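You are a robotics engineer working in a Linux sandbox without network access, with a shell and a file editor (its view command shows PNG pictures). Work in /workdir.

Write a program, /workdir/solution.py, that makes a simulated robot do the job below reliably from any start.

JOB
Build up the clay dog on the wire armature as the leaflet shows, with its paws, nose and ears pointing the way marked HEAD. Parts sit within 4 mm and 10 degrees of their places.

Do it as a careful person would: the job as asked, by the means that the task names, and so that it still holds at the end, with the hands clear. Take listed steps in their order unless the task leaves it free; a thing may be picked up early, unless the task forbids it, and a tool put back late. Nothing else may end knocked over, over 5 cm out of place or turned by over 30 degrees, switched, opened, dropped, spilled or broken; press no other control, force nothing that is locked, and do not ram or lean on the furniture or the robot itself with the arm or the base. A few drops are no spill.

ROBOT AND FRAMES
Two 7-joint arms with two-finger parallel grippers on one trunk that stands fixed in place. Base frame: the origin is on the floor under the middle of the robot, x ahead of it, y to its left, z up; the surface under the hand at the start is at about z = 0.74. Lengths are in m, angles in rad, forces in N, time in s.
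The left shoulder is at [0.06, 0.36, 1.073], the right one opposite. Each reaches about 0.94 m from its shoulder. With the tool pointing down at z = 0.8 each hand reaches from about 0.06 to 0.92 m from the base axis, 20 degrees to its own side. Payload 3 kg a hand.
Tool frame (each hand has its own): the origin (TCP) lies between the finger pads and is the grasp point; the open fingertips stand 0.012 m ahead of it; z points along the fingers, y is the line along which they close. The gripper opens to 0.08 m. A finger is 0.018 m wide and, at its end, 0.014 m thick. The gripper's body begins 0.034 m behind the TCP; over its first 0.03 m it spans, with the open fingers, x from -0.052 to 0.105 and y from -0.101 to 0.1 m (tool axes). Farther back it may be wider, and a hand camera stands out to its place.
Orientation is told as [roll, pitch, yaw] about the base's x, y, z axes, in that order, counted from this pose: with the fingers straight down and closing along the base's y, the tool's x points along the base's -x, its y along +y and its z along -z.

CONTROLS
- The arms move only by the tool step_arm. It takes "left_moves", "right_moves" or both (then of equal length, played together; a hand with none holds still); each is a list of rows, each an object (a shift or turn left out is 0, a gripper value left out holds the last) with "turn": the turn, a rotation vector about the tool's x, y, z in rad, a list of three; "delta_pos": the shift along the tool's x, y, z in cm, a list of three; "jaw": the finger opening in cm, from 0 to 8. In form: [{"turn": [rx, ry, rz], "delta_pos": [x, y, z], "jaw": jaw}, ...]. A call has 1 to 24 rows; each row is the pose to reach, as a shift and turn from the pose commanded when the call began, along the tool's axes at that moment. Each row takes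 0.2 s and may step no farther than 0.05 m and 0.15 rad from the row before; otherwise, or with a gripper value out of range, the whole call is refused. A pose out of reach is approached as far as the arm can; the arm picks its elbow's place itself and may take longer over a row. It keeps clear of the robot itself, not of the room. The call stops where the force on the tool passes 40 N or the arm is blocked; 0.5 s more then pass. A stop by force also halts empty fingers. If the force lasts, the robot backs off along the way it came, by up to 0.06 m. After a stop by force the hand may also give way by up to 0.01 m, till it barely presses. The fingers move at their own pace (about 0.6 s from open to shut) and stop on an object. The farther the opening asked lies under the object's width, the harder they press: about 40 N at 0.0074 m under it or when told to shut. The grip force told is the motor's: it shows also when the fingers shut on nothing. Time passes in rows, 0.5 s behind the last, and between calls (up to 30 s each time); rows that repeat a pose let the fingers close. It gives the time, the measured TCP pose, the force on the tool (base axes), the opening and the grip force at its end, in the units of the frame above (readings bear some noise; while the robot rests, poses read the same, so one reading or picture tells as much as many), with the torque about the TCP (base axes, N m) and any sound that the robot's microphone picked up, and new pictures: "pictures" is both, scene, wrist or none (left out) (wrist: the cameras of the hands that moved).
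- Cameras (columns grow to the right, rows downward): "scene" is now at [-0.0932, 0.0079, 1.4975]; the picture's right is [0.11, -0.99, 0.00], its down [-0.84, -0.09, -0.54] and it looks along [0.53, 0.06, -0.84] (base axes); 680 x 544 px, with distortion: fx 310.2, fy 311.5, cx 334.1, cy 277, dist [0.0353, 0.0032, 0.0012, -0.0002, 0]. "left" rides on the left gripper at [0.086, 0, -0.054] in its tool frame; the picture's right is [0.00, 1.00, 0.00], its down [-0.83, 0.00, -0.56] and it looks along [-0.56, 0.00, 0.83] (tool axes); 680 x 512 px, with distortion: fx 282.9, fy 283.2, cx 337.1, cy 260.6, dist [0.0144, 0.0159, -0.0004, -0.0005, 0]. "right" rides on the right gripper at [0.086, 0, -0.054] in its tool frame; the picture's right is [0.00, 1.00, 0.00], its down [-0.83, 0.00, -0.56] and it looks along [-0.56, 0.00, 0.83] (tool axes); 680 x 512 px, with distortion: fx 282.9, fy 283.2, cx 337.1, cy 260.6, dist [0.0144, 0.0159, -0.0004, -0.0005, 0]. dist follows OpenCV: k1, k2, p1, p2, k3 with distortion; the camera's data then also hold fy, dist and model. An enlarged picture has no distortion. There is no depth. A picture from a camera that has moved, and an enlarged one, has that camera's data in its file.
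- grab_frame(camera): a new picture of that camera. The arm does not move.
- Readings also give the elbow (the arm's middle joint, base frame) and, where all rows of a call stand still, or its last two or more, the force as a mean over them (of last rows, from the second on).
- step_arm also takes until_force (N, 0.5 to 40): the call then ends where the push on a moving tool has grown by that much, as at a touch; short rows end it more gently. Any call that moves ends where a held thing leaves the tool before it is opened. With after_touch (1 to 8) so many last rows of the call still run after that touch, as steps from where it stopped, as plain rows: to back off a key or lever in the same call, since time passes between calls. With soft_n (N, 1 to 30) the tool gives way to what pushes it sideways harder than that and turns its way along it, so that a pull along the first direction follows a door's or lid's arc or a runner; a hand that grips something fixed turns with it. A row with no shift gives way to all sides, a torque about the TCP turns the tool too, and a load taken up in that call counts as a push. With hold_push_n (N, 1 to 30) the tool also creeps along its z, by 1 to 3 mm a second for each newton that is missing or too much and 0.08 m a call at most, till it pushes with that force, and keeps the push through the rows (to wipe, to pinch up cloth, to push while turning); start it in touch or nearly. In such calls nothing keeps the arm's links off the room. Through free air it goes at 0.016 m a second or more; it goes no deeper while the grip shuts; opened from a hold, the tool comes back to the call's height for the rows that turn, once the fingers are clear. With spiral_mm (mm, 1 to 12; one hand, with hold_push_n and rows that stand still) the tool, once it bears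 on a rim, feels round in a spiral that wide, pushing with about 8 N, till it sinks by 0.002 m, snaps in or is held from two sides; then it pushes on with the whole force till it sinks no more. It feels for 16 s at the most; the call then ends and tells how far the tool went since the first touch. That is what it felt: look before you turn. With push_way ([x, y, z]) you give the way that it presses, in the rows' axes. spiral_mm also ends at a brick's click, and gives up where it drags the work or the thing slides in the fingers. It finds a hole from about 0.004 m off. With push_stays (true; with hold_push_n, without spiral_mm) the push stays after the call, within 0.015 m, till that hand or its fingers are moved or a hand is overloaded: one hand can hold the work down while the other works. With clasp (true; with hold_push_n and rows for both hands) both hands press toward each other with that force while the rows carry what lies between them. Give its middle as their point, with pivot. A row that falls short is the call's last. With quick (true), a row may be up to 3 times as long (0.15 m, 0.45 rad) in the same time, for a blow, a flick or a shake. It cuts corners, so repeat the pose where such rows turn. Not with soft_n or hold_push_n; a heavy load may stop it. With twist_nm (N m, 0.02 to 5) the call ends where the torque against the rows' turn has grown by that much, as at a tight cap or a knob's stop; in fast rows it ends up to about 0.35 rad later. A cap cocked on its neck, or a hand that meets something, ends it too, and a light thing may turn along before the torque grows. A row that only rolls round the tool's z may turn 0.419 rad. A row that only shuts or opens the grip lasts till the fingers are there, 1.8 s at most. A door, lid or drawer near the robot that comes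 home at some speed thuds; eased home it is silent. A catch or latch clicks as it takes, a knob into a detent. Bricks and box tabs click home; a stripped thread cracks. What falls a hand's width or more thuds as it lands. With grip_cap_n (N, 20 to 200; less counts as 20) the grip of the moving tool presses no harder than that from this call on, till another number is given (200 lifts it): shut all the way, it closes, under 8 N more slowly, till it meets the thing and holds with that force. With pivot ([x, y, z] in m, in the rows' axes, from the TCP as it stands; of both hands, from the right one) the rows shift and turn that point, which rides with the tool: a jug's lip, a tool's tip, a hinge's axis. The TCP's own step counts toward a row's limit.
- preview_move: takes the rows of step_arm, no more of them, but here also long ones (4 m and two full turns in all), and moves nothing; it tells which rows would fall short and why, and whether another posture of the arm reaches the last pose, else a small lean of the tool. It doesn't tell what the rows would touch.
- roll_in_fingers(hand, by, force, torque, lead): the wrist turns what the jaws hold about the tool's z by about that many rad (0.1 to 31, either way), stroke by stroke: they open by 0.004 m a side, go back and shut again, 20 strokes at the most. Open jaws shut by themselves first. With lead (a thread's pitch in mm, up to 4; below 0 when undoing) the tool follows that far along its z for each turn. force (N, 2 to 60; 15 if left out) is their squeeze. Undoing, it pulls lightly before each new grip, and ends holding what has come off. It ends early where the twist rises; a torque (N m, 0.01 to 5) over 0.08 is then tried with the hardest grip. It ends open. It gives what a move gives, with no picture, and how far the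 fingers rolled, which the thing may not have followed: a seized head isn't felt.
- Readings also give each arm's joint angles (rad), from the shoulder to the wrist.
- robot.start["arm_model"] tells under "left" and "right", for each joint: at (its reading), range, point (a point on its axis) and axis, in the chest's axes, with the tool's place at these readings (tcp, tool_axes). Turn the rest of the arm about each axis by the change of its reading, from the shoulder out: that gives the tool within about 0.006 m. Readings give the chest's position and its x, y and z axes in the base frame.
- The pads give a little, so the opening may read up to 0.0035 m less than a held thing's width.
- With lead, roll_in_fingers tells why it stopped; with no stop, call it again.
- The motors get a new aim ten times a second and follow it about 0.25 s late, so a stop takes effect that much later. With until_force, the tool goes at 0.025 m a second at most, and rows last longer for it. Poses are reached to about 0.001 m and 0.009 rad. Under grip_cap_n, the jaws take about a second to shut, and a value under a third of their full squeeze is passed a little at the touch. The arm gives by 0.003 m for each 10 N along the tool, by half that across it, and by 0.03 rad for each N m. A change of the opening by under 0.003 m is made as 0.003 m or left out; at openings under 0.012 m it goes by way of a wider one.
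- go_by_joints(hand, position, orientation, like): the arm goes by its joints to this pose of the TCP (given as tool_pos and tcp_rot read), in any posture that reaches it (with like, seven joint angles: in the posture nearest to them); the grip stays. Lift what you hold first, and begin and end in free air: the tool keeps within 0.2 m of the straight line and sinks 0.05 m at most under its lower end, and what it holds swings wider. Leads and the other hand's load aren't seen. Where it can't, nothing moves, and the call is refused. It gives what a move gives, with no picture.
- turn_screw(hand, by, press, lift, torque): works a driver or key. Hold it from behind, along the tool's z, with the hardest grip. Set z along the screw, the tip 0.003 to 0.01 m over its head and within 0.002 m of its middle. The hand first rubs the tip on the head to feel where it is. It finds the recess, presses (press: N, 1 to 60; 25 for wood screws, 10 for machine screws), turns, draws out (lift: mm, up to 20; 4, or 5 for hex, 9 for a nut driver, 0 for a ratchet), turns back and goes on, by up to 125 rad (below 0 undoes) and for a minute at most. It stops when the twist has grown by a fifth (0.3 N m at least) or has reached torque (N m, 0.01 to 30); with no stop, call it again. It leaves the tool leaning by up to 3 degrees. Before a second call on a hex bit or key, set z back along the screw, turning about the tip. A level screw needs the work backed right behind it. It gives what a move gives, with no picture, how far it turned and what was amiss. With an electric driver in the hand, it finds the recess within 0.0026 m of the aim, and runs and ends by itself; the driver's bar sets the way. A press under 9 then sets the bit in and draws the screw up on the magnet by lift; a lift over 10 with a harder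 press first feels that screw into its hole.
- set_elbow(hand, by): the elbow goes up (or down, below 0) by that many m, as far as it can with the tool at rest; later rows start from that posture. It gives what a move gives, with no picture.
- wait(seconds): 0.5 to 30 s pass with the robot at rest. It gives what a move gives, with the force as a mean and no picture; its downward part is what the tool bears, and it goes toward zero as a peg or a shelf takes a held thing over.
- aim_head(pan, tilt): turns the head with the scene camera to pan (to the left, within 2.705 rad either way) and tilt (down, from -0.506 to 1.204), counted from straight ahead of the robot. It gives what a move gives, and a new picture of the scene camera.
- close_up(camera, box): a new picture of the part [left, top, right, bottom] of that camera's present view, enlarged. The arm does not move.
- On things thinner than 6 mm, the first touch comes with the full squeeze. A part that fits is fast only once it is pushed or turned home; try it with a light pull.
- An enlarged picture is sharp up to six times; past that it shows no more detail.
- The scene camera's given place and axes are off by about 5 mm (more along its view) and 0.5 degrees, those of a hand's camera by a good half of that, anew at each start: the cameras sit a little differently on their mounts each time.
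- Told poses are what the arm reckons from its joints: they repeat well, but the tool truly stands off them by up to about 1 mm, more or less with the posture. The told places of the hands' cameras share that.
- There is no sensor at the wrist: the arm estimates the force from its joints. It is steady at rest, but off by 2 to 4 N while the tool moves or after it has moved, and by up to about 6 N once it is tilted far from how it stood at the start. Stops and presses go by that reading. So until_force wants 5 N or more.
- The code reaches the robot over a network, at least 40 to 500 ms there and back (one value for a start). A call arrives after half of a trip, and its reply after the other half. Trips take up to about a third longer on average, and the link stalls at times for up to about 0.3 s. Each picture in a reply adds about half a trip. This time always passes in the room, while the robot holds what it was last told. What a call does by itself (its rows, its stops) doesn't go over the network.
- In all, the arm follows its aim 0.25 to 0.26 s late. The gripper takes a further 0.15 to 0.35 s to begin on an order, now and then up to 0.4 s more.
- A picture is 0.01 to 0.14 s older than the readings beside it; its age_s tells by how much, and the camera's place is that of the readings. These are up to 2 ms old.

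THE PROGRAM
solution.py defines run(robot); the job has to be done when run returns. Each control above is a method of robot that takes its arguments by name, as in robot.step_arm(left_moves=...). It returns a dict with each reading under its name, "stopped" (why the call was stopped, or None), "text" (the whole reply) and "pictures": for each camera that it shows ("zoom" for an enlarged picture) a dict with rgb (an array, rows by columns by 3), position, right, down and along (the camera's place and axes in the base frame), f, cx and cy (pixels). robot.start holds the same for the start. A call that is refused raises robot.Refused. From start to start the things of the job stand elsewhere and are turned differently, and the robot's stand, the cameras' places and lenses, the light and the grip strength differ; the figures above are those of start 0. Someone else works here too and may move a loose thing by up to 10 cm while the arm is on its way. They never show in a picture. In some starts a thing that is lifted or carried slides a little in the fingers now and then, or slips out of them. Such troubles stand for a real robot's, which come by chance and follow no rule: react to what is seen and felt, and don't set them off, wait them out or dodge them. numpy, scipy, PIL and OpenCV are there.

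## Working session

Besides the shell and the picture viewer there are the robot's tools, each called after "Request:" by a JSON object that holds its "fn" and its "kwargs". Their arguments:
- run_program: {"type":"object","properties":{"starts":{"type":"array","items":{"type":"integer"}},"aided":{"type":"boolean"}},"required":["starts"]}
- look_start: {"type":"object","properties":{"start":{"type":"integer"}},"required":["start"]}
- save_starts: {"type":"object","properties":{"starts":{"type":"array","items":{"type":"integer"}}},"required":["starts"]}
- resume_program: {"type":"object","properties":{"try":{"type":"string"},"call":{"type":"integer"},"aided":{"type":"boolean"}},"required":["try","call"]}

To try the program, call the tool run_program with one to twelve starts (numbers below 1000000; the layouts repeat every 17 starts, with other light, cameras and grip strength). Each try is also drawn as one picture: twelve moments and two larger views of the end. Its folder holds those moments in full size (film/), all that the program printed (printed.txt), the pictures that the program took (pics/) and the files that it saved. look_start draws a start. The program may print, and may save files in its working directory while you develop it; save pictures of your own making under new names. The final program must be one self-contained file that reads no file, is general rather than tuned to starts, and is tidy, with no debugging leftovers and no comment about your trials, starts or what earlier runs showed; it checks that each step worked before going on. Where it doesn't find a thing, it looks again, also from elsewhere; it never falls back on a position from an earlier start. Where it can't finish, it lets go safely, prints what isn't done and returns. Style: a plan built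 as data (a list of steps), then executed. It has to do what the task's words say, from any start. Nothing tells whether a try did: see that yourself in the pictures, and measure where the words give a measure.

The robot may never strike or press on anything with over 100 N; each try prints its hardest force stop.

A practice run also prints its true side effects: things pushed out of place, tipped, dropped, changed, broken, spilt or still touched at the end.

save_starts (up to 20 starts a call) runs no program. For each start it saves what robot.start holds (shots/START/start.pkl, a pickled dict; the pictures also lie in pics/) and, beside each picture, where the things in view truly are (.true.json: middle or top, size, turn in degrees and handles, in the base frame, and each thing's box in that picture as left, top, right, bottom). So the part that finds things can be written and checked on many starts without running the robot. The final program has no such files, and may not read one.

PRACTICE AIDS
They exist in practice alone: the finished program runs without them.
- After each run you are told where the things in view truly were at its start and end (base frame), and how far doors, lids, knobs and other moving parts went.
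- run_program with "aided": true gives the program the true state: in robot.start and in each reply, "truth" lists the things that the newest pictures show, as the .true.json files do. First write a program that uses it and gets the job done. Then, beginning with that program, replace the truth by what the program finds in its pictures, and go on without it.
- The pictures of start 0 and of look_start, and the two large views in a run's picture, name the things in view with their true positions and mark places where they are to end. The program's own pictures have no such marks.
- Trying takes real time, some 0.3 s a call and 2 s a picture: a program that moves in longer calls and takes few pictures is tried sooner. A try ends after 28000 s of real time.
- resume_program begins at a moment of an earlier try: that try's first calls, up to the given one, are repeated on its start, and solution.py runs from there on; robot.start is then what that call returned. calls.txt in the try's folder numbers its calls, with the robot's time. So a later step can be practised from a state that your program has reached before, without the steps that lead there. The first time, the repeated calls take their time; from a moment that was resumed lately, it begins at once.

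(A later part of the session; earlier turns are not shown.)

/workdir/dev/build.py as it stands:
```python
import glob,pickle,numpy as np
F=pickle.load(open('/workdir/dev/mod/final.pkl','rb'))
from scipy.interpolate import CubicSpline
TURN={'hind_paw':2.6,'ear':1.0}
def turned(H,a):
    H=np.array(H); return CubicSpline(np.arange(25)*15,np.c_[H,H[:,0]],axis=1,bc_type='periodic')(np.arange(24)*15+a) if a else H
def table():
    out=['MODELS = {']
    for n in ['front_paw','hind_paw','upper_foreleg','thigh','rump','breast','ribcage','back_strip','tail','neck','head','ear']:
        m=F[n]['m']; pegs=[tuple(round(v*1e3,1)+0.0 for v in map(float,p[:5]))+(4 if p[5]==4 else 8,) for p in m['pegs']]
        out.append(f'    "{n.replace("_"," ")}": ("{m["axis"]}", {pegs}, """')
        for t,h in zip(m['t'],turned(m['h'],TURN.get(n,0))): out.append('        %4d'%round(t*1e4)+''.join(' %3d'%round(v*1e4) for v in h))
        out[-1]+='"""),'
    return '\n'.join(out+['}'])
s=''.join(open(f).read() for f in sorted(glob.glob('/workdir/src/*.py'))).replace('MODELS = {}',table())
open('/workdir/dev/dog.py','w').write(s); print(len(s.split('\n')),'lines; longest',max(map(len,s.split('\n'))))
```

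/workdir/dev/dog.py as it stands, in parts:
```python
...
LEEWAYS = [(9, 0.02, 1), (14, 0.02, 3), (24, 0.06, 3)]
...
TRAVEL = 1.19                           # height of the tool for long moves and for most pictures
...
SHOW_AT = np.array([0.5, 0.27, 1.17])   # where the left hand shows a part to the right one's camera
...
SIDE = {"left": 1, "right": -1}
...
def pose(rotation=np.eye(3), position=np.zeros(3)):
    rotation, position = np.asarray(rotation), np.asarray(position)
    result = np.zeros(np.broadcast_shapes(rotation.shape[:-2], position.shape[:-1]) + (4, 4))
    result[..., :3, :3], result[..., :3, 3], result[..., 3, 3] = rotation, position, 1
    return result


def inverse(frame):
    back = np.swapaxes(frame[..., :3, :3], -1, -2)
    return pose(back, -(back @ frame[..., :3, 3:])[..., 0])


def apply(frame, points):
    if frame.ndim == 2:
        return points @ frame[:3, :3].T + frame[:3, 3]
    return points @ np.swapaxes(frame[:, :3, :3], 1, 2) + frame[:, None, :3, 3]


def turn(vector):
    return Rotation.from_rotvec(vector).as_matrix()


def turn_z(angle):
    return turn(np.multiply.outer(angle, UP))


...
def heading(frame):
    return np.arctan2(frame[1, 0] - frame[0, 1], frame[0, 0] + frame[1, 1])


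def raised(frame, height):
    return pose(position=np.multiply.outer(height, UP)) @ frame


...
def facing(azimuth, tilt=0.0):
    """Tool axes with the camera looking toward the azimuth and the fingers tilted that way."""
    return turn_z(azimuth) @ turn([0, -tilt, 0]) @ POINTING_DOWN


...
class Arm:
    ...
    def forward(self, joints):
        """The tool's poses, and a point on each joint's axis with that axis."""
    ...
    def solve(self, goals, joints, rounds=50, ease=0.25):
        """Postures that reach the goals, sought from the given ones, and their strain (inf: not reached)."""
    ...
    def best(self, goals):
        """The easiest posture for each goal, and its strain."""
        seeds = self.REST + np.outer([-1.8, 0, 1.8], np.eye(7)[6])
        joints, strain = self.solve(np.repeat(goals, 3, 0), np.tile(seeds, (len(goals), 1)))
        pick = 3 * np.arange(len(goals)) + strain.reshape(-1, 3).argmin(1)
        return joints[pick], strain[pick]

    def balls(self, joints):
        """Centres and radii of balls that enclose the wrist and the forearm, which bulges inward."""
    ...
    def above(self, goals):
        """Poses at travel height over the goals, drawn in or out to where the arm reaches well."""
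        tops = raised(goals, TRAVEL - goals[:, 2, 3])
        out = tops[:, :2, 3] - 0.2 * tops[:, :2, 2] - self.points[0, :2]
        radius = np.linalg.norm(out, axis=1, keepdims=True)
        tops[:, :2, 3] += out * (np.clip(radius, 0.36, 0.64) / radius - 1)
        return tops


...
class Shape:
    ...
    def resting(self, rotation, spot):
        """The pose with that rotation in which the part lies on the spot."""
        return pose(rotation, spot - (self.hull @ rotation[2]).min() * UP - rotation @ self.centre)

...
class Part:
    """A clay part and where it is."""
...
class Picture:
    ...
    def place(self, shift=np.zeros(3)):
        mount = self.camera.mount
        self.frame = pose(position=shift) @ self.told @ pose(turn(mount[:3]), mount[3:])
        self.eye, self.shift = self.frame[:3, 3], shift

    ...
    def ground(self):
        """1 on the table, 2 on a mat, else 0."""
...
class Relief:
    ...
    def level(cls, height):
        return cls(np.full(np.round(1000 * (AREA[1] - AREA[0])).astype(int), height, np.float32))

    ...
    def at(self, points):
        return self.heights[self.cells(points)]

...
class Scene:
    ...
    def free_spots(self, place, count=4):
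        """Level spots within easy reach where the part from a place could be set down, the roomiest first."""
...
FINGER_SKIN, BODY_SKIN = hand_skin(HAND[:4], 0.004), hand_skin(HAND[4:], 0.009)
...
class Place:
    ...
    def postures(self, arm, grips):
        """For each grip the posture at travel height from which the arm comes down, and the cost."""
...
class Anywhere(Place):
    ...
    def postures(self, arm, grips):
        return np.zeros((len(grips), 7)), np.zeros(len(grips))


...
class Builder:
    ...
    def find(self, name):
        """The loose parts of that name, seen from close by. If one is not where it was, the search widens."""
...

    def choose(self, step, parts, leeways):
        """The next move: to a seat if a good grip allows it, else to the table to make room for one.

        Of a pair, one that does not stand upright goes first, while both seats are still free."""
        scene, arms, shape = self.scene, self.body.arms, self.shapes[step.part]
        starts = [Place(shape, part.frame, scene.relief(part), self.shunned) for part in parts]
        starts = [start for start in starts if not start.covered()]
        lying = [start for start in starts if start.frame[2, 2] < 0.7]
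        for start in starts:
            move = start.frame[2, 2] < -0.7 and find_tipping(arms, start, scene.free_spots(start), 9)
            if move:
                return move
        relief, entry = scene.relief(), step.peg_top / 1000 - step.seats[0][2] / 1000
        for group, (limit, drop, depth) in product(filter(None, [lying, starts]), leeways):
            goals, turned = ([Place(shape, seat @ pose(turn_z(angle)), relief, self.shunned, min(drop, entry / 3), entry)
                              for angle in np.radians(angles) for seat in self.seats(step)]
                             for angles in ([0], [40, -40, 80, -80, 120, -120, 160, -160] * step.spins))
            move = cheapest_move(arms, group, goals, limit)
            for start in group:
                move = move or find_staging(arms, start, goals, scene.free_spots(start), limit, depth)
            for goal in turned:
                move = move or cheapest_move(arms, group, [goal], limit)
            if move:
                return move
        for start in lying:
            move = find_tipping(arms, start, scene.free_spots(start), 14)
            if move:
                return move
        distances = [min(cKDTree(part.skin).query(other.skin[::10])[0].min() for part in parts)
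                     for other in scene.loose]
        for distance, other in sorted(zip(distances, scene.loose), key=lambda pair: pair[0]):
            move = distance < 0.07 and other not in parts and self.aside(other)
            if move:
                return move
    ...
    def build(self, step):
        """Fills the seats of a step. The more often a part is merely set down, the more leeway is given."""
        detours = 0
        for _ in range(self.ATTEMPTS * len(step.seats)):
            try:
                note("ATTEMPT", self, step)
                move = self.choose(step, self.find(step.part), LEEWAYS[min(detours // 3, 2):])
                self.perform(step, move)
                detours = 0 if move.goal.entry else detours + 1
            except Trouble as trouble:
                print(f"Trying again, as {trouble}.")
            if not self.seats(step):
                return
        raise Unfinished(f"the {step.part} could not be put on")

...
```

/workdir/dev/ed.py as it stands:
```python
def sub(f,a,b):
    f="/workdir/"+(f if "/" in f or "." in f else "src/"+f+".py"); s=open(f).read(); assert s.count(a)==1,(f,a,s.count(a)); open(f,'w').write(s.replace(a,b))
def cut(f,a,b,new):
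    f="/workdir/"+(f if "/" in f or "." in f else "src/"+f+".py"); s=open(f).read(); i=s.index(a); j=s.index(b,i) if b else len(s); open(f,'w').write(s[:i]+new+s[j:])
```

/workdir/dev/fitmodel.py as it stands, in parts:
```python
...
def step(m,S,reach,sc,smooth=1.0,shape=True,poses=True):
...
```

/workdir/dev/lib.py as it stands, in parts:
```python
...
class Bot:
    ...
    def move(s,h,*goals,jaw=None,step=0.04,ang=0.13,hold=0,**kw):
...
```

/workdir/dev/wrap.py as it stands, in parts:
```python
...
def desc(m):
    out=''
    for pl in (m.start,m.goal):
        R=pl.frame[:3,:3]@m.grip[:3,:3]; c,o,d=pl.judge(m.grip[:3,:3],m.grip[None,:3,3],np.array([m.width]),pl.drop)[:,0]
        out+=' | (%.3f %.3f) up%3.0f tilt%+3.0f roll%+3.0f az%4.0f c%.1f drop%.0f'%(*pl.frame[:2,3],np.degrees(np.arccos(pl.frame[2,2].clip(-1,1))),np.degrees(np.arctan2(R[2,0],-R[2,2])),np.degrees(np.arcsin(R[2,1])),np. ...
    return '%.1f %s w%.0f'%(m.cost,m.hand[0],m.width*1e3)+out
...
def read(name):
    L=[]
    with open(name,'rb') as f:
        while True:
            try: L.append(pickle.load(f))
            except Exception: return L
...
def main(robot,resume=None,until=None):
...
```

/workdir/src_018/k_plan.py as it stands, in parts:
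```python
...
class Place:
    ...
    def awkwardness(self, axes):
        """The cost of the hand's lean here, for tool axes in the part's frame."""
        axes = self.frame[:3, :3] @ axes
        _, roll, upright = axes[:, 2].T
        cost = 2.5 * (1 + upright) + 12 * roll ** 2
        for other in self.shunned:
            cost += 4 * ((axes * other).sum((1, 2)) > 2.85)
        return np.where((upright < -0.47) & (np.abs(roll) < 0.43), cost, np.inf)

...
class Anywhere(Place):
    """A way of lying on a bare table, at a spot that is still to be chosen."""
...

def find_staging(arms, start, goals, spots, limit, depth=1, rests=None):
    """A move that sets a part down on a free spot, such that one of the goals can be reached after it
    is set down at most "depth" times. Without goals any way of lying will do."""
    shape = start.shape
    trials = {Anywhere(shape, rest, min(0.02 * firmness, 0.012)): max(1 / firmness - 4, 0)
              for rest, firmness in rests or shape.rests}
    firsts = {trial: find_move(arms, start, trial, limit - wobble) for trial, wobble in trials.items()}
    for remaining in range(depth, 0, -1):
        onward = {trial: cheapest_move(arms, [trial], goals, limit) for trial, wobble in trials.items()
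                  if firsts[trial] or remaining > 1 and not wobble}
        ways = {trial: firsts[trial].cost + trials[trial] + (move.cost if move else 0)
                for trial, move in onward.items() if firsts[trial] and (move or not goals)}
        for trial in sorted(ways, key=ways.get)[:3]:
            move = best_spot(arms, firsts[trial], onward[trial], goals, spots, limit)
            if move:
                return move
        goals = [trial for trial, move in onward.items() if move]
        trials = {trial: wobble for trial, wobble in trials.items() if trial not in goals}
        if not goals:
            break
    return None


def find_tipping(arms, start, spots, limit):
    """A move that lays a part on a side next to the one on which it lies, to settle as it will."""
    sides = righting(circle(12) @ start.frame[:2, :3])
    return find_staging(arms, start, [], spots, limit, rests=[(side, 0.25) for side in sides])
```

```bash
cd /workdir/dev; export OMP_NUM_THREADS=1 OPENBLAS_NUM_THREADS=1; cat > /tmp/e.py <<'E'
from ed import *
sub('k_plan','''        """The cost of the hand's lean here, for tool axes in the part's frame."""''','''        """The cost of the hand's lean here, for tool axes in the part's frame. Atop the dog it may lie level."""''')
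sub('k_plan','''        return np.where((upright < -0.47) & (np.abs(roll) < 0.43), cost, np.inf)''','''        flattest = 0.05 if self.entry and self.frame[2, 3] > 0.98 else -0.47
        return np.where((upright < flattest) & (np.abs(roll) < 0.43), cost, np.inf)''')
sub('a_head','''        tops = raised(goals, TRAVEL - goals[:, 2, 3])
''','''        tops = raised(goals, TRAVEL - goals[:, 2, 3] + 0.1 * np.maximum(goals[:, 2, 2] + 0.47, 0))
''')
sub('k_plan','''def find_staging(arms, start, goals, spots, limit, depth=1, rests=None):
    """A move that sets a part down on a free spot, such that one of the goals can be reached after it
    is set down at most "depth" times. Without goals any way of lying will do."""
    shape = start.shape
    trials = {Anywhere(shape, rest, min(0.02 * firmness, 0.012)): max(1 / firmness - 4, 0)
              for rest, firmness in rests or shape.rests}
''','''def find_staging(arms, start, goals, spots, limit, depth=1, rests=None, detours=()):
    """A move that sets a part down on a free spot, such that one of the goals can be reached after it
    is set down at most "depth" times. Without goals any way of lying will do.

    A way of lying costs extra if it is wobbly, or if earlier detours have led to it more than once."""
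    shape, trials = start.shape, {}
    for rest, firmness in rests or shape.rests:
        repeats = sum(place.shape is shape and place.frame[2, :3] @ rest[2] > 0.98 for place in detours)
        trials[Anywhere(shape, rest, min(0.02 * firmness, 0.012))] = max(1 / firmness - 4, 0) + 8 * max(repeats - 1, 0)
''')
s=open('/workdir/src/k_plan.py').read()
i=s.index('    firsts = {trial'); s=s[:i]+s[i:].replace('wobble','extra'); open('/workdir/src/k_plan.py','w').write(s)
sub('k_plan','def find_tipping(arms, start, spots, limit):','def find_tipping(arms, start, spots, limit, detours):')
sub('k_plan','rests=[(side, 0.25) for side in sides])','rests=[(side, 0.25) for side in sides], detours=detours)')
sub('p_build','def choose(self, step, parts, leeways):','def choose(self, step, parts, detours):')
sub('p_build','''        Of a pair, one that does not stand upright goes first, while both seats are still free."""''','''        Of a pair, one that does not stand upright goes first, while both seats are still free. The more
        detours by way of the table have been made, the more leeway is given."""''')
sub('p_build','scene.free_spots(start), 9)','scene.free_spots(start), 9, detours)')
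sub('p_build','scene.free_spots(start), 14)','scene.free_spots(start), 14, detours)')
sub('p_build','''        for group, (limit, drop, depth) in product(filter(None, [lying, starts]), leeways):''','''        leeways = LEEWAYS[min(len(detours) // 3, 2):]
        for group, (limit, drop, depth) in product(filter(None, [lying, starts]), leeways):''')
sub('p_build','scene.free_spots(start), limit, depth)','scene.free_spots(start), limit, depth, detours=detours)')
sub('p_build','''        """Fills the seats of a step. The more often a part is merely set down, the more leeway is given."""
        detours = 0''','''        """Fills the seats of a step."""
        detours = []''')
sub('p_build','LEEWAYS[min(detours // 3, 2):])','detours)')
sub('p_build','detours = 0 if move.goal.entry else detours + 1','detours = [] if move.goal.entry else detours + [move.goal]')
E
PYTHONPATH=. python3 /tmp/e.py && python3 build.py && cat > h3.py <<'E'
from g4 import *
import time
rng=np.random.default_rng(0)
for run,call in (('170',1307),('173',1318),('181',1344),('175',1557)):
  R=Run(run); B=R.at(call); print(run,R.step.part,B.scene.armature[:2,3].round(2).tolist()); sh=B.shapes['ear']; S=B.scene
  base=list(S.loose)
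  for r,f in sh.rests:
    if r[2,2]>.9: continue
    for k in range(2):
        spot=np.array([rng.uniform(.33,.42),rng.choice([-1,1])*rng.uniform(.2,.4),0]); spot[2]=S.ground.at(spot)
        p=Part(sh,sh.resting(turn(rng.normal(0,.03,3))@turn_z(rng.uniform(0,6.3))@r,spot)); S.loose=[p]; t=time.time()
        try: m=B.choose(R.step,[p],[]); print(np.round(r[2],1).tolist(),'seat' if m.goal.entry else 'stage','yaw%4.0f'%np.degrees(heading(inverse(S.armature)@m.goal.frame)),wrap.desc(m),'%.0fs'%(time.time()-t),flush=True)
        except Trouble as e: print(np.round(r[2],1).tolist(),e)
E
python3 h3.py
```

```text
1897 lines; longest 161
170 ear [0.5, 0.0]
[-0.9, -0.2, -0.4] no grip was found on the ear
[-0.9, -0.2, -0.4] seat yaw  41 19.0 r w15 | (0.388 -0.303) up109 tilt+49 roll +2 az -39 c0.0 drop0 | (0.512 0.070) up  0 tilt-60 roll +0 az 146 c0.3 drop1 13s
[-0.5, -0.8, -0.3] seat yaw   1 8.3 r w15 | (0.341 0.241) up105 tilt+15 roll +0 az-145 c0.0 drop0 | (0.512 0.070) up  0 tilt-90 roll +0 az 151 c0.0 drop0 1s
[-0.5, -0.8, -0.3] seat yaw   1 8.0 r w15 | (0.341 0.229) up104 tilt+14 roll -0 az-159 c0.0 drop0 | (0.512 0.070) up  0 tilt-90 roll +0 az 151 c0.0 drop0 1s
[0.5, -0.9, -0.1] stage yaw-151 8.7 r w31 | (0.430 0.336) up 96 tilt-13 roll-10 az  93 c0.0 drop0 | (0.370 -0.406) up105 tilt+46 roll -5 az -79 c2.3 drop9 3s
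[0.5, -0.9, -0.1] stage yaw 112 17.6 r w29 | (0.397 0.295) up 94 tilt +1 roll -0 az 172 c0.0 drop0 | (0.342 0.161) up 94 tilt +0 roll +1 az  37 c0.0 drop0 26s
[0.5, 0.9, -0.1] seat yaw   1 10.7 r w15 | (0.372 0.267) up 97 tilt -7 roll -5 az  21 c0.7 drop0 | (0.491 0.070) up  0 tilt+90 roll +0 az 158 c0.5 drop2 5s
[0.5, 0.9, -0.1] seat yaw   1 10.7 r w15 | (0.343 0.331) up101 tilt-11 roll -1 az 147 c0.0 drop0 | (0.491 0.070) up  0 tilt+90 roll +0 az 151 c0.5 drop2 3s
173 ear [0.55, -0.05]
[-0.9, -0.2, -0.4] stage yaw -25 8.2 l w30 | (0.410 -0.277) up111 tilt-15 roll+10 az 176 c0.0 drop0 | (0.406 0.083) up105 tilt+31 roll +0 az-144 c2.3 drop9 9s
[-0.9, -0.2, -0.4] no grip was found on the ear
[-0.5, -0.8, -0.3] stage yaw  20 3.0 r w15 | (0.383 0.382) up102 tilt-18 roll -2 az  36 c0.0 drop0 | (0.410 0.089) up105 tilt-15 roll -1 az 171 c0.0 drop0 8s
[-0.5, -0.8, -0.3] stage yaw -15 6.0 r w15 | (0.376 -0.383) up109 tilt+26 roll +2 az  46 c2.2 drop0 | (0.408 -0.226) up105 tilt+30 roll +1 az -44 c0.1 drop0 11s
[0.5, -0.9, -0.1] seat yaw -80 8.9 r w16 | (0.389 -0.309) up 94 tilt+49 roll -1 az  15 c0.0 drop0 | (0.561 0.022) up  0 tilt-45 roll +0 az 130 c0.6 drop2 2s
[0.5, -0.9, -0.1] seat yaw   0 8.6 l w16 | (0.421 -0.230) up 93 tilt +3 roll +5 az 128 c0.0 drop0 | (0.561 0.022) up  0 tilt-90 roll +0 az-142 c0.0 drop0 0s
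[0.5, 0.9, -0.1] stage yaw-108 2.6 r w15 | (0.418 -0.393) up 95 tilt+10 roll +0 az  -3 c0.0 drop0 | (0.408 0.096) up 97 tilt +8 roll +0 az  42 c0.0 drop0 10s
[0.5, 0.9, -0.1] stage yaw  59 12.2 r w16 | (0.370 0.237) up 97 tilt +7 roll +0 az  59 c2.2 drop0 | (0.391 0.086) up 97 tilt +7 roll -2 az  14 c0.1 drop0 12s
181 head [0.65, 0.05]
[-0.9, -0.2, -0.4] stage yaw  18 12.7 r w30 | (0.369 -0.198) up112 tilt+51 roll +8 az  10 c0.0 drop0 | (0.528 -0.410) up 95 tilt-33 roll -1 az 106 c0.0 drop0 9s
[-0.9, -0.2, -0.4] stage yaw  41 11.3 r w31 | (0.325 0.358) up112 tilt -2 roll +7 az  44 c0.0 drop0 | (0.551 -0.397) up 96 tilt+61 roll -1 az -50 c0.7 drop0 7s
[-0.5, -0.8, -0.3] stage yaw -73 9.2 r w40 | (0.345 0.282) up103 tilt-17 roll -5 az 134 c0.0 drop0 | (0.539 -0.394) up159 tilt+50 roll +3 az -45 c0.0 drop0 7s
[-0.5, -0.8, -0.3] stage yaw  43 11.4 l w40 | (0.400 -0.245) up106 tilt+44 roll +4 az 173 c0.0 drop0 | (0.497 0.188) up159 tilt-20 roll-18 az-106 c0.0 drop0 8s
[0.5, -0.9, -0.1] stage yaw -38 10.7 r w22 | (0.382 -0.273) up 97 tilt +2 roll-22 az  -7 c0.0 drop0 | (0.545 -0.382) up126 tilt+44 roll+23 az  -7 c0.7 drop0 7s
[0.5, -0.9, -0.1] seat yaw-120 8.9 r w65 | (0.380 -0.329) up 92 tilt+59 roll-14 az  74 c0.0 drop0 | (0.651 0.123) up  0 tilt-30 roll+15 az  75 c0.7 drop0 3s
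[0.5, 0.9, -0.1] seat yaw  -0 10.0 l w65 | (0.335 0.293) up 94 tilt+60 roll+16 az -78 c0.0 drop0 | (0.651 0.123) up  0 tilt-30 roll-15 az -15 c0.0 drop0 4s
[0.5, 0.9, -0.1] seat yaw  -0 12.7 r w64 | (0.399 0.256) up 98 tilt+53 roll +9 az-169 c0.0 drop0 | (0.651 0.123) up  0 tilt-45 roll +0 az -23 c0.0 drop0 3s
175 ear [0.55, 0.1]
[-0.9, -0.2, -0.4] no grip was found on the ear
[-0.9, -0.2, -0.4] seat yaw  42 11.9 r w15 | (0.345 -0.374) up111 tilt+52 roll +3 az   8 c0.0 drop0 | (0.558 0.170) up  0 tilt-60 roll +0 az 147 c0.3 drop1 6s
[-0.5, -0.8, -0.3] seat yaw   2 7.2 l w15 | (0.351 -0.383) up105 tilt+45 roll +1 az  37 c0.0 drop0 | (0.558 0.170) up  0 tilt-60 roll +0 az 152 c0.0 drop0 0s
[-0.5, -0.8, -0.3] stage yaw  78 3.9 l w15 | (0.389 -0.366) up103 tilt-17 roll -3 az -41 c0.0 drop0 | (0.401 0.238) up105 tilt-15 roll -1 az-131 c0.0 drop0 11s
[0.5, -0.9, -0.1] stage yaw-168 6.4 r w16 | (0.338 0.389) up 95 tilt+20 roll +1 az -48 c0.0 drop0 | (0.403 -0.312) up 94 tilt+19 roll +0 az  42 c0.0 drop0 12s
[0.5, -0.9, -0.1] seat yaw   2 9.8 l w16 | (0.370 -0.225) up 97 tilt -7 roll +0 az-141 c0.0 drop0 | (0.558 0.170) up  0 tilt+90 roll +0 az  32 c0.5 drop2 3s
[0.5, 0.9, -0.1] seat yaw   2 12.2 r w15 | (0.417 0.254) up 98 tilt -8 roll -1 az -93 c0.0 drop0 | (0.537 0.169) up  0 tilt+90 roll +0 az 152 c0.5 drop2 3s
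[0.5, 0.9, -0.1] stage yaw-157 23.9 l w16 | (0.386 0.402) up 99 tilt+14 roll -9 az  51 c2.2 drop0 | (0.405 0.228) up 97 tilt+16 roll -9 az -39 c0.0 drop0 14s
```

```bash
cd /workdir/dev; export OMP_NUM_THREADS=1 OPENBLAS_NUM_THREADS=1; python3 - <<'E'
from ed import *
sub('p_build','scene.free_spots(start), 14, detours)','scene.free_spots(start), LEEWAYS[-1][0], detours)')
E
python3 build.py; cat > h4.py <<'E'
from g4 import *
np.set_printoptions(precision=2)
for run,call in (('170',1307),('170',1367),('170',1427),('170',1488),('173',1318),('173',1378),('136',1423),('122',1527)):
  R=Run(run); B=R.at(call); m=B.choose(R.step,B.find('ear'),[]); print(run,call,'seat' if m.goal.entry else 'stage','yaw%4.0f'%np.degrees(heading(inverse(B.scene.armature)@m.goal.frame)),wrap.desc(m),flush=True)
  if m.goal.entry:
    arm=B.body.arms[m.hand]; top=m.goal.postures(arm,m.grip[None])[0][0]; print('  top',top)
    spot=SHOW_AT*[1,SIDE[m.hand],1]; shown=arm.best(pose(facing(0),[spot]))[0][0]
    for roll in (-2.9,1.3):
        Q=np.linspace(np.r_[shown[:6],roll],top,20); c,r=arm.balls(Q); T=arm.forward(Q)[0]
        print('  lowest ball %.3f hand %.3f'%((c[...,2]-r).min(),apply(T,BODY_SKIN[:,:3])[...,2].min()))
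    q=arm.solve((m.goal.frame@m.grip)[None],top[None],40,.02)[0]; c,r=arm.balls(q); print('  at seat',q[0],'\n',c[0].round(2).tolist())
E
python3 h4.py
```

```text
1897 lines; longest 161
170 1307 seat yaw   1 10.2 r w15 | (0.394 0.350) up100 tilt-10 roll -1 az  -4 c0.0 drop0 | (0.491 0.070) up  0 tilt+90 roll +0 az 158 c0.5 drop2
  top [ 0.99  0.06  0.15  1.99 -1.6   1.53 -1.09]
  lowest ball 1.136 hand 1.126
  lowest ball 1.136 hand 1.114
  at seat [ 1.09  0.43  0.06  2.06 -1.63  1.56 -0.65] 
 [[0.34, 0.13, 1.0], [0.28, 0.15, 1.0], [0.27, 0.1, 1.07], [0.25, 0.04, 1.03], [0.23, -0.0, 1.09], [0.22, -0.03, 1.17], [0.21, -0.04, 1.26], [0.19, -0.08, 1.33]]
170 1367 seat yaw   1 11.3 r w15 | (0.377 -0.398) up100 tilt-10 roll -0 az 131 c0.0 drop0 | (0.491 0.070) up  0 tilt+90 roll +0 az 158 c0.5 drop2
  top [ 0.99  0.06  0.15  1.99 -1.6   1.53 -1.09]
  lowest ball 1.136 hand 1.126
  lowest ball 1.136 hand 1.114
  at seat [ 1.09  0.43  0.06  2.06 -1.63  1.56 -0.65] 
 [[0.34, 0.13, 1.0], [0.28, 0.15, 1.0], [0.27, 0.1, 1.07], [0.25, 0.04, 1.03], [0.23, -0.0, 1.09], [0.22, -0.03, 1.17], [0.21, -0.04, 1.26], [0.19, -0.08, 1.33]]
170 1427 seat yaw   1 10.2 r w15 | (0.357 0.153) up100 tilt-10 roll -2 az  -3 c0.0 drop0 | (0.491 0.070) up  0 tilt+90 roll +0 az 158 c0.5 drop2
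  top [ 0.99  0.06  0.15  1.99 -1.6   1.53 -1.09]
  lowest ball 1.136 hand 1.126
  lowest ball 1.136 hand 1.114
  at seat [ 1.09  0.43  0.06  2.06 -1.63  1.56 -0.65] 
 [[0.34, 0.13, 1.0], [0.28, 0.15, 1.0], [0.27, 0.1, 1.07], [0.25, 0.04, 1.03], [0.23, -0.0, 1.09], [0.22, -0.03, 1.17], [0.21, -0.04, 1.26], [0.19, -0.08, 1.33]]
170 1488 stage yaw-153 3.2 r w15 | (0.355 0.149) up100 tilt -5 roll +0 az 131 c0.0 drop0 | (0.360 0.154) up 97 tilt -8 roll +7 az 177 c0.7 drop3
173 1318 seat yaw   0 10.1 r w15 | (0.388 0.226) up100 tilt-10 roll -0 az  25 c0.0 drop0 | (0.540 0.022) up  0 tilt+90 roll +0 az 158 c0.5 drop2
  top [ 0.84  0.02  0.16  2.05 -1.66  1.42 -1.07]
  lowest ball 1.138 hand 1.131
  lowest ball 1.138 hand 1.116
  at seat [ 0.94  0.39  0.07  2.12 -1.72  1.49 -0.63] 
 [[0.39, 0.08, 1.0], [0.33, 0.11, 1.0], [0.32, 0.06, 1.07], [0.3, 0.0, 1.03], [0.27, -0.04, 1.09], [0.26, -0.06, 1.17], [0.25, -0.07, 1.27], [0.23, -0.11, 1.33]]
173 1378 stage yaw-169 3.4 l w15 | (0.402 -0.229) up 99 tilt +6 roll -1 az -65 c0.0 drop0 | (0.409 0.081) up 97 tilt +8 roll -7 az -20 c0.7 drop3
136 1423 seat yaw  -3 10.0 r w15 | (0.393 0.349) up100 tilt-10 roll -0 az  -4 c0.0 drop0 | (0.491 0.071) up  0 tilt+90 roll +0 az 155 c0.5 drop2
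  top [ 1.05  0.11  0.11  1.94 -1.57  1.6  -1.1 ]
  lowest ball 1.135 hand 1.125
  lowest ball 1.135 hand 1.114
  at seat [ 1.13  0.46  0.02  2.01 -1.56  1.59 -0.68] 
 [[0.35, 0.14, 1.0], [0.28, 0.17, 1.0], [0.27, 0.11, 1.07], [0.25, 0.06, 1.02], [0.22, 0.01, 1.08], [0.21, -0.01, 1.16], [0.21, -0.02, 1.26], [0.19, -0.07, 1.32]]
122 1527 seat yaw   2 10.2 r w15 | (0.388 0.225) up 99 tilt -9 roll -4 az  24 c0.0 drop0 | (0.539 0.021) up  0 tilt+90 roll +0 az 160 c0.5 drop2
  top [ 0.81 -0.01  0.18  2.07 -1.68  1.38 -1.07]
  lowest ball 1.139 hand 1.133
  lowest ball 1.139 hand 1.117
  at seat [ 0.92  0.37  0.1   2.15 -1.76  1.48 -0.62] 
 [[0.39, 0.08, 1.0], [0.32, 0.1, 1.0], [0.32, 0.05, 1.07], [0.3, -0.01, 1.03], [0.27, -0.05, 1.09], [0.26, -0.07, 1.18], [0.25, -0.07, 1.27], [0.22, -0.11, 1.33]]
```

```bash
cd /workdir; cat > solution.py <<'E'
import sys; sys.path.insert(0,'/workdir/dev')
import wrap
def run(robot): wrap.main(robot, resume=('/workdir/runs/018_start170',1307))
E
sed -n 1305,1310p runs/018_start170/calls.txt | cut -c1-150
```

```text
1305 2374.7 s go_by_joints
1306 2375.9 s wait
1307 2376.1 s close_up
1308 2378.2 s go_by_joints
1309 2379.4 s wait
1310 2379.6 s close_up
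```

Request:
{"fn": "resume_program", "kwargs": {"try": "018_start170", "call": 1307}}

```text
start 170: the program ran to its end; ended at 2970 s after 316 calls; force stops 0; side effects: none; picture: runs/019_start170/film.png
truly, at the start (base frame, m): clay front paw middle [0.402, 0.099, 0.766], turned -36.0 degrees; clay front paw middle [0.385, 0.021, 0.766], turned 137.0 degrees; clay hind paw middle [0.294, -0.269, 0.767], turned -129.0 degrees; clay hind paw middle [0.299, -0.046, 0.767], turned -149.0 degrees; clay upper foreleg middle [0.6, 0.303, 0.776], turned 58.0 degrees; clay upper foreleg middle [0.515, 0.216, 0.776], turned -105.0 degrees; clay thigh middle [0.461, -0.399, 0.765], turned 131.0 degrees; clay thigh middle [0.485, -0.209, 0.777], turned -52.0 degrees; clay breast middle [0.587, 0.206, 0.788], turned -90.0 degrees; clay rump middle [0.619, -0.065, 0.771], turned -86.0 degrees; clay ribcage middle [0.406, -0.115, 0.764], turned -5.0 degrees; clay back strip middle [0.584, -0.363, 0.76], turned 112.0 degrees; clay neck middle [0.589, 0.425, 0.755], turned -170.0 degrees; clay tail middle [0.585, -0.25, 0.782], turned -23.0 degrees; clay head middle [0.391, 0.247, 0.766], turned -159.0 degrees; clay ear middle [0.525, 0.382, 0.755], turned -165.0 degrees
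truly, at the end (base frame, m): clay front paw middle [0.486, 0.06, 0.794], turned -88.0 degrees; clay front paw middle [0.515, 0.059, 0.794], turned -89.0 degrees; clay hind paw middle [0.485, -0.069, 0.795], turned -91.0 degrees; clay hind paw middle [0.514, -0.069, 0.795], turned -90.0 degrees; clay upper foreleg middle [0.485, 0.053, 0.844], turned -90.0 degrees; clay upper foreleg middle [0.514, 0.054, 0.844], turned -90.0 degrees; clay thigh middle [0.514, -0.064, 0.847], turned -91.0 degrees; clay thigh middle [0.486, -0.065, 0.847], turned -90.0 degrees; clay breast middle [0.5, 0.059, 0.904], turned -90.0 degrees; clay rump middle [0.501, -0.069, 0.903], turned -90.0 degrees; clay ribcage middle [0.501, -0.006, 0.895], turned -89.0 degrees; clay back strip middle [0.501, -0.014, 0.928], turned -88.0 degrees; clay neck middle [0.5, 0.067, 0.95], turned -90.0 degrees; clay tail middle [0.501, -0.083, 0.95], turned -89.0 degrees; clay head middle [0.5, 0.091, 0.983], turned -88.0 degrees; clay ear middle [0.511, 0.07, 1.008], turned -86.0 degrees
315 The dog is built.
calls 316 sim 2970 cpu 50 real 466 rss 406
```

```bash
cd /workdir; cut -c1-230 runs/019_start170/log.txt; ls runs/019_start170/film | head -20
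```

```text
3 2382s c1 armature [0.0, 0.0, 0.0, 0.0, -500.9, 768.0] {'left': array([ 0.3,  1.1, -0. ]), 'right': array([ 0.4, -0.5,  0. ])} 2
3 2382s c1 ATTEMPT ear
35 2433s c20 move ear stage 4.5 l w15 | (0.394 0.350) up100 tilt+20 roll -1 az  -4 c0.0 drop0 | (0.358 0.161) up 97 tilt+23 roll -7 az  42 c0.9 drop3
42 2467s c20 grasp 15.0 13.9 [0.1, -0.0, -0.2, -0.7, -0.0, -0.4]
54 2489s c20 measure ear left [-0.4, 0.2, -1.0, 0.0, -0.2, 0.9] 0.98
58 2502s c20  hover [0.2, 0.2, -0.1, 0.5, -0.4, -0.5]
59 2503s c20  peck -3.0 None [0.5, 1.7, -1.8]
63 2510s c20 ATTEMPT ear
95 2559s c24 move ear seat 8.0 l w15 | (0.356 0.160) up 98 tilt+53 roll -2 az-135 c0.0 drop0 | (0.491 0.070) up  0 tilt-45 roll +0 az  36 c0.7 drop3
102 2578s c24 grasp 15.1 13.6 [0.0, -0.1, 0.3, -0.6, 0.5, 0.0]
114 2599s c25 measure ear left [-1.2, -2.5, -5.4, 0.4, -0.0, 0.7] 0.98
118 2608s c25  hover [-0.4, -0.0, -0.3, 0.1, 0.2, 0.3]
119 2610s c25  peck 4.6 None [3.5, 0.3, -3.1]
142 2643s c25 inspect ear [0.1, 0.1, -1.3, -0.1, 0.7, -0.0] 0.9
150 2661s c28 grasp 14.8 13.9 [-0.5, 0.0, 0.0, -0.3, -0.0, 0.1]
174 2696s c28 inspect ear [0.0, 0.1, 5.0, -0.5, -0.6, 0.0] 0.88
182 2716s c30 grasp 14.8 13.6 [-0.0, -0.3, -0.3, 0.5, -0.1, -0.1]
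206 2752s c31 inspect ear [-0.0, 0.0, -0.6, -0.4, -0.1, 0.0] 0.88
206 2752s c31 ATTEMPT ear
222 2779s c46 move ear stage 6.0 l w15 | (0.527 0.382) up  1 tilt+16 roll +0 az -93 c0.7 drop0 | (0.466 0.411) up  0 tilt+15 roll +0 az -48 c0.0 drop0
229 2808s c46 grasp 14.9 13.9 [0.0, -0.1, 0.1, 0.2, -0.0, -0.4]
241 2830s c47 measure ear left [-0.2, 1.5, 0.7, -0.2, 0.4, -1.1] 0.98
245 2842s c47  hover [0.1, -0.0, 0.1, -0.3, -0.5, 0.3]
246 2843s c47   STOP step_arm stopped in row 3 (left hand): the force on the tool changed by as much as was asked; the commanded pose now li 
246 2843s c47  peck -0.8 stopped in row 3 (left hand): the force  [1.8, 2.7, -0.5]
250 2850s c47 ATTEMPT ear
266 2876s c49 move ear seat 2.0 l w15 | (0.466 0.411) up  0 tilt+15 roll +0 az -54 c0.0 drop0 | (0.512 0.070) up  0 tilt+15 roll +0 az -22 c0.0 drop0
274 2897s c49 grasp 14.9 13.9 [-0.2, -0.3, -0.1, 0.7, 0.7, -0.2]
286 2920s c49 measure ear left [0.1, 0.3, -1.9, -0.2, -0.4, -0.9] 0.97
290 2929s c49  hover [-0.1, -0.1, 0.0, -0.6, 0.2, -0.1]
291 2931s c49  peck 8.4 None [2.7, 0.6, -2.8]
292 2932s c49  down 0 [-0.1, -0.2, 0.0, 0.6, -0.0, -1.1] None [2.8, 1.0, 0.6]
315 2967s c50 inspect ear [-0.0, 0.1, 0.9, -0.6, 0.0, 0.0] 0.86
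315 2967s c50 PRINT The dog is built.
00_0s.png
01_72s.png
02_124s.png
03_252s.png
04_539s.png
05_740s.png
06_1010s.png
07_1245s.png
08_1708s.png
09_2332s.png
10_2587s.png
11_2970s.png
```

View /workdir/runs/019_start170/film.png

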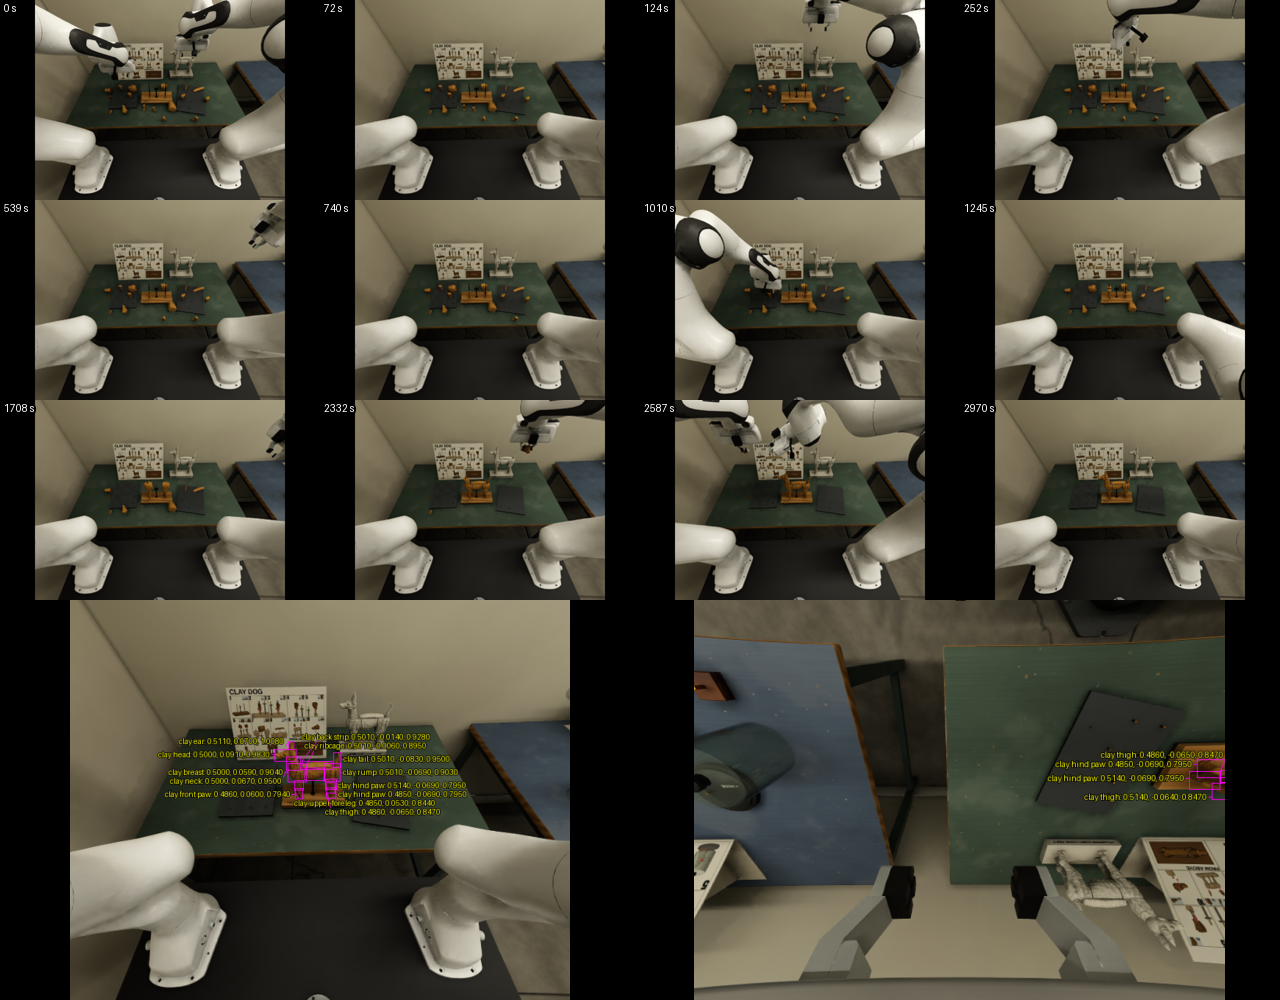

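```bash
cd /workdir; cat > solution.py <<'E'
import sys; sys.path.insert(0,'/workdir/dev')
import wrap, dog
dog.LEEWAYS[0]=(14,.02,1)
def run(robot): wrap.main(robot, resume=('/workdir/runs/018_start170',1307))
E
```

```text
(no output)
```

Request:
{"fn": "resume_program", "kwargs": {"try": "018_start170", "call": 1307, "aided": true}}

```text
start 170: the program ran to its end; ended at 2641 s after 149 calls; force stops 0; side effects: none; picture: runs/020_start170/film.png
truly, at the start (base frame, m): clay front paw middle [0.402, 0.099, 0.766], turned -36.0 degrees; clay front paw middle [0.385, 0.021, 0.766], turned 137.0 degrees; clay hind paw middle [0.294, -0.269, 0.767], turned -129.0 degrees; clay hind paw middle [0.299, -0.046, 0.767], turned -149.0 degrees; clay upper foreleg middle [0.6, 0.303, 0.776], turned 58.0 degrees; clay upper foreleg middle [0.515, 0.216, 0.776], turned -105.0 degrees; clay thigh middle [0.461, -0.399, 0.765], turned 131.0 degrees; clay thigh middle [0.485, -0.209, 0.777], turned -52.0 degrees; clay breast middle [0.587, 0.206, 0.788], turned -90.0 degrees; clay rump middle [0.619, -0.065, 0.771], turned -86.0 degrees; clay ribcage middle [0.406, -0.115, 0.764], turned -5.0 degrees; clay back strip middle [0.584, -0.363, 0.76], turned 112.0 degrees; clay neck middle [0.589, 0.425, 0.755], turned -170.0 degrees; clay tail middle [0.585, -0.25, 0.782], turned -23.0 degrees; clay head middle [0.391, 0.247, 0.766], turned -159.0 degrees; clay ear middle [0.525, 0.382, 0.755], turned -165.0 degrees
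truly, at the end (base frame, m): clay front paw middle [0.486, 0.06, 0.794], turned -88.0 degrees; clay front paw middle [0.514, 0.059, 0.794], turned -89.0 degrees; clay hind paw middle [0.485, -0.069, 0.795], turned -91.0 degrees; clay hind paw middle [0.514, -0.069, 0.795], turned -90.0 degrees; clay upper foreleg middle [0.486, 0.053, 0.844], turned -90.0 degrees; clay thigh middle [0.514, -0.064, 0.847], turned -91.0 degrees; clay thigh middle [0.486, -0.065, 0.847], turned -90.0 degrees; clay breast middle [0.5, 0.059, 0.904], turned -90.0 degrees; clay rump middle [0.501, -0.069, 0.903], turned -90.0 degrees; clay ribcage middle [0.501, -0.006, 0.895], turned -89.0 degrees; clay back strip middle [0.501, -0.014, 0.928], turned -88.0 degrees; clay neck middle [0.5, 0.067, 0.95], turned -89.0 degrees; clay tail middle [0.501, -0.083, 0.95], turned -89.0 degrees; clay head middle [0.501, 0.091, 0.983], turned -90.0 degrees; clay ear middle [0.511, 0.07, 1.008], turned -90.0 degrees; clay ear middle [0.49, 0.07, 1.008], turned -89.0 degrees
148 The dog is built.
calls 149 sim 2641 cpu 9 real 224 rss 283
```

```bash
cd /workdir; cut -c1-230 runs/020_start170/log.txt; grep -n "note\|six(" src/*.py | cut -c1-110
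```

```text
3 2382s c1 armature [0.0, 0.0, 0.0, 0.0, -500.9, 768.0] {'left': array([ 0.3,  1.1, -0. ]), 'right': array([ 0.4, -0.5,  0. ])} 2
3 2382s c1 ATTEMPT ear
35 2433s c3 move ear seat 10.2 r w15 | (0.394 0.350) up100 tilt-10 roll -1 az  -4 c0.0 drop0 | (0.491 0.070) up  0 tilt+90 roll +0 az 158 c0.5 drop2
43 2455s c4 grasp 15.1 13.6 [-0.0, -0.1, -0.0, -0.0, 0.1, 0.5]
55 2477s c4 measure ear right [0.5, 1.9, -2.5, -0.1, -0.0, 1.0] 0.96
59 2488s c4  hover [-0.0, -0.1, -0.1, -0.1, 0.8, 0.3]
60 2490s c4  peck 7.1 None [1.3, 0.9, 4.0]
83 2526s c5 inspect ear [0.1, 0.1, -1.4, -0.4, -0.0, 0.0] 0.88
83 2526s c5 ATTEMPT ear
99 2550s c8 move ear seat 9.7 l w14 | (0.527 0.382) up  1 tilt+16 roll +0 az -85 c0.7 drop0 | (0.512 0.070) up  0 tilt+15 roll +0 az  -7 c0.0 drop0
107 2570s c8 grasp 14.1 13.3 [0.2, -0.1, 0.2, -0.0, 0.3, 0.8]
119 2591s c8 measure ear left [-0.9, 0.1, 3.8, -0.1, 0.1, 0.2] 0.98
123 2600s c8  hover [0.0, 0.1, -0.0, 0.1, -0.8, 0.6]
124 2602s c9  peck 8.4 None [1.6, 1.3, -0.6]
125 2603s c9  down 0 [-0.3, 0.0, 0.1, 0.1, 0.4, -1.1] None [1.6, 1.2, 1.4]
148 2638s c9 inspect ear [-0.0, 0.1, -2.1, -0.6, -0.2, 0.1] 0.89
148 2638s c9 PRINT The dog is built.
src/a_head.py:8:Lengths are in metres and angles in radians, unless noted. The armature's frame lies in the mi
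src/p_build.py:115:        note("measure", shape.name, hand, six(held, part.frame), round(part.match, 2))
src/p_build.py:130:        note("inspect", shape.name, six(frame, part.frame), round(part.match, 2))
src/p_build.py:228:            note("grasp", round(1e3 * move.width, 1), round(1e3 * body.opening(hand), 1), s
src/p_build.py:249:                note(" hover", six(raised(line, entry + 0.004), body.tool(hand)))
src/p_build.py:252:                note(" peck", round(1e3 * (entry - height), 1), stopped and stopped[:40], b
src/p_build.py:262:                note(" down", round(1e3 * drop), six(raised(line, drop - 0.001), body.tool(
src/p_build.py:318:        """Makes a move, and notes where the part is afterwards."""
src/p_build.py:320:        note("move", shape.name, "seat" if move.goal.entry else "stage", move)
src/p_build.py:351:                note("ATTEMPT", self, step)
src/z_dev.py:3:def note(*args): pass
src/z_dev.py:4:def six(a, b): return np.r_[np.degrees(turn_vector((inverse(a) @ b)[:3, :3])), (inverse(a) @ b)
```

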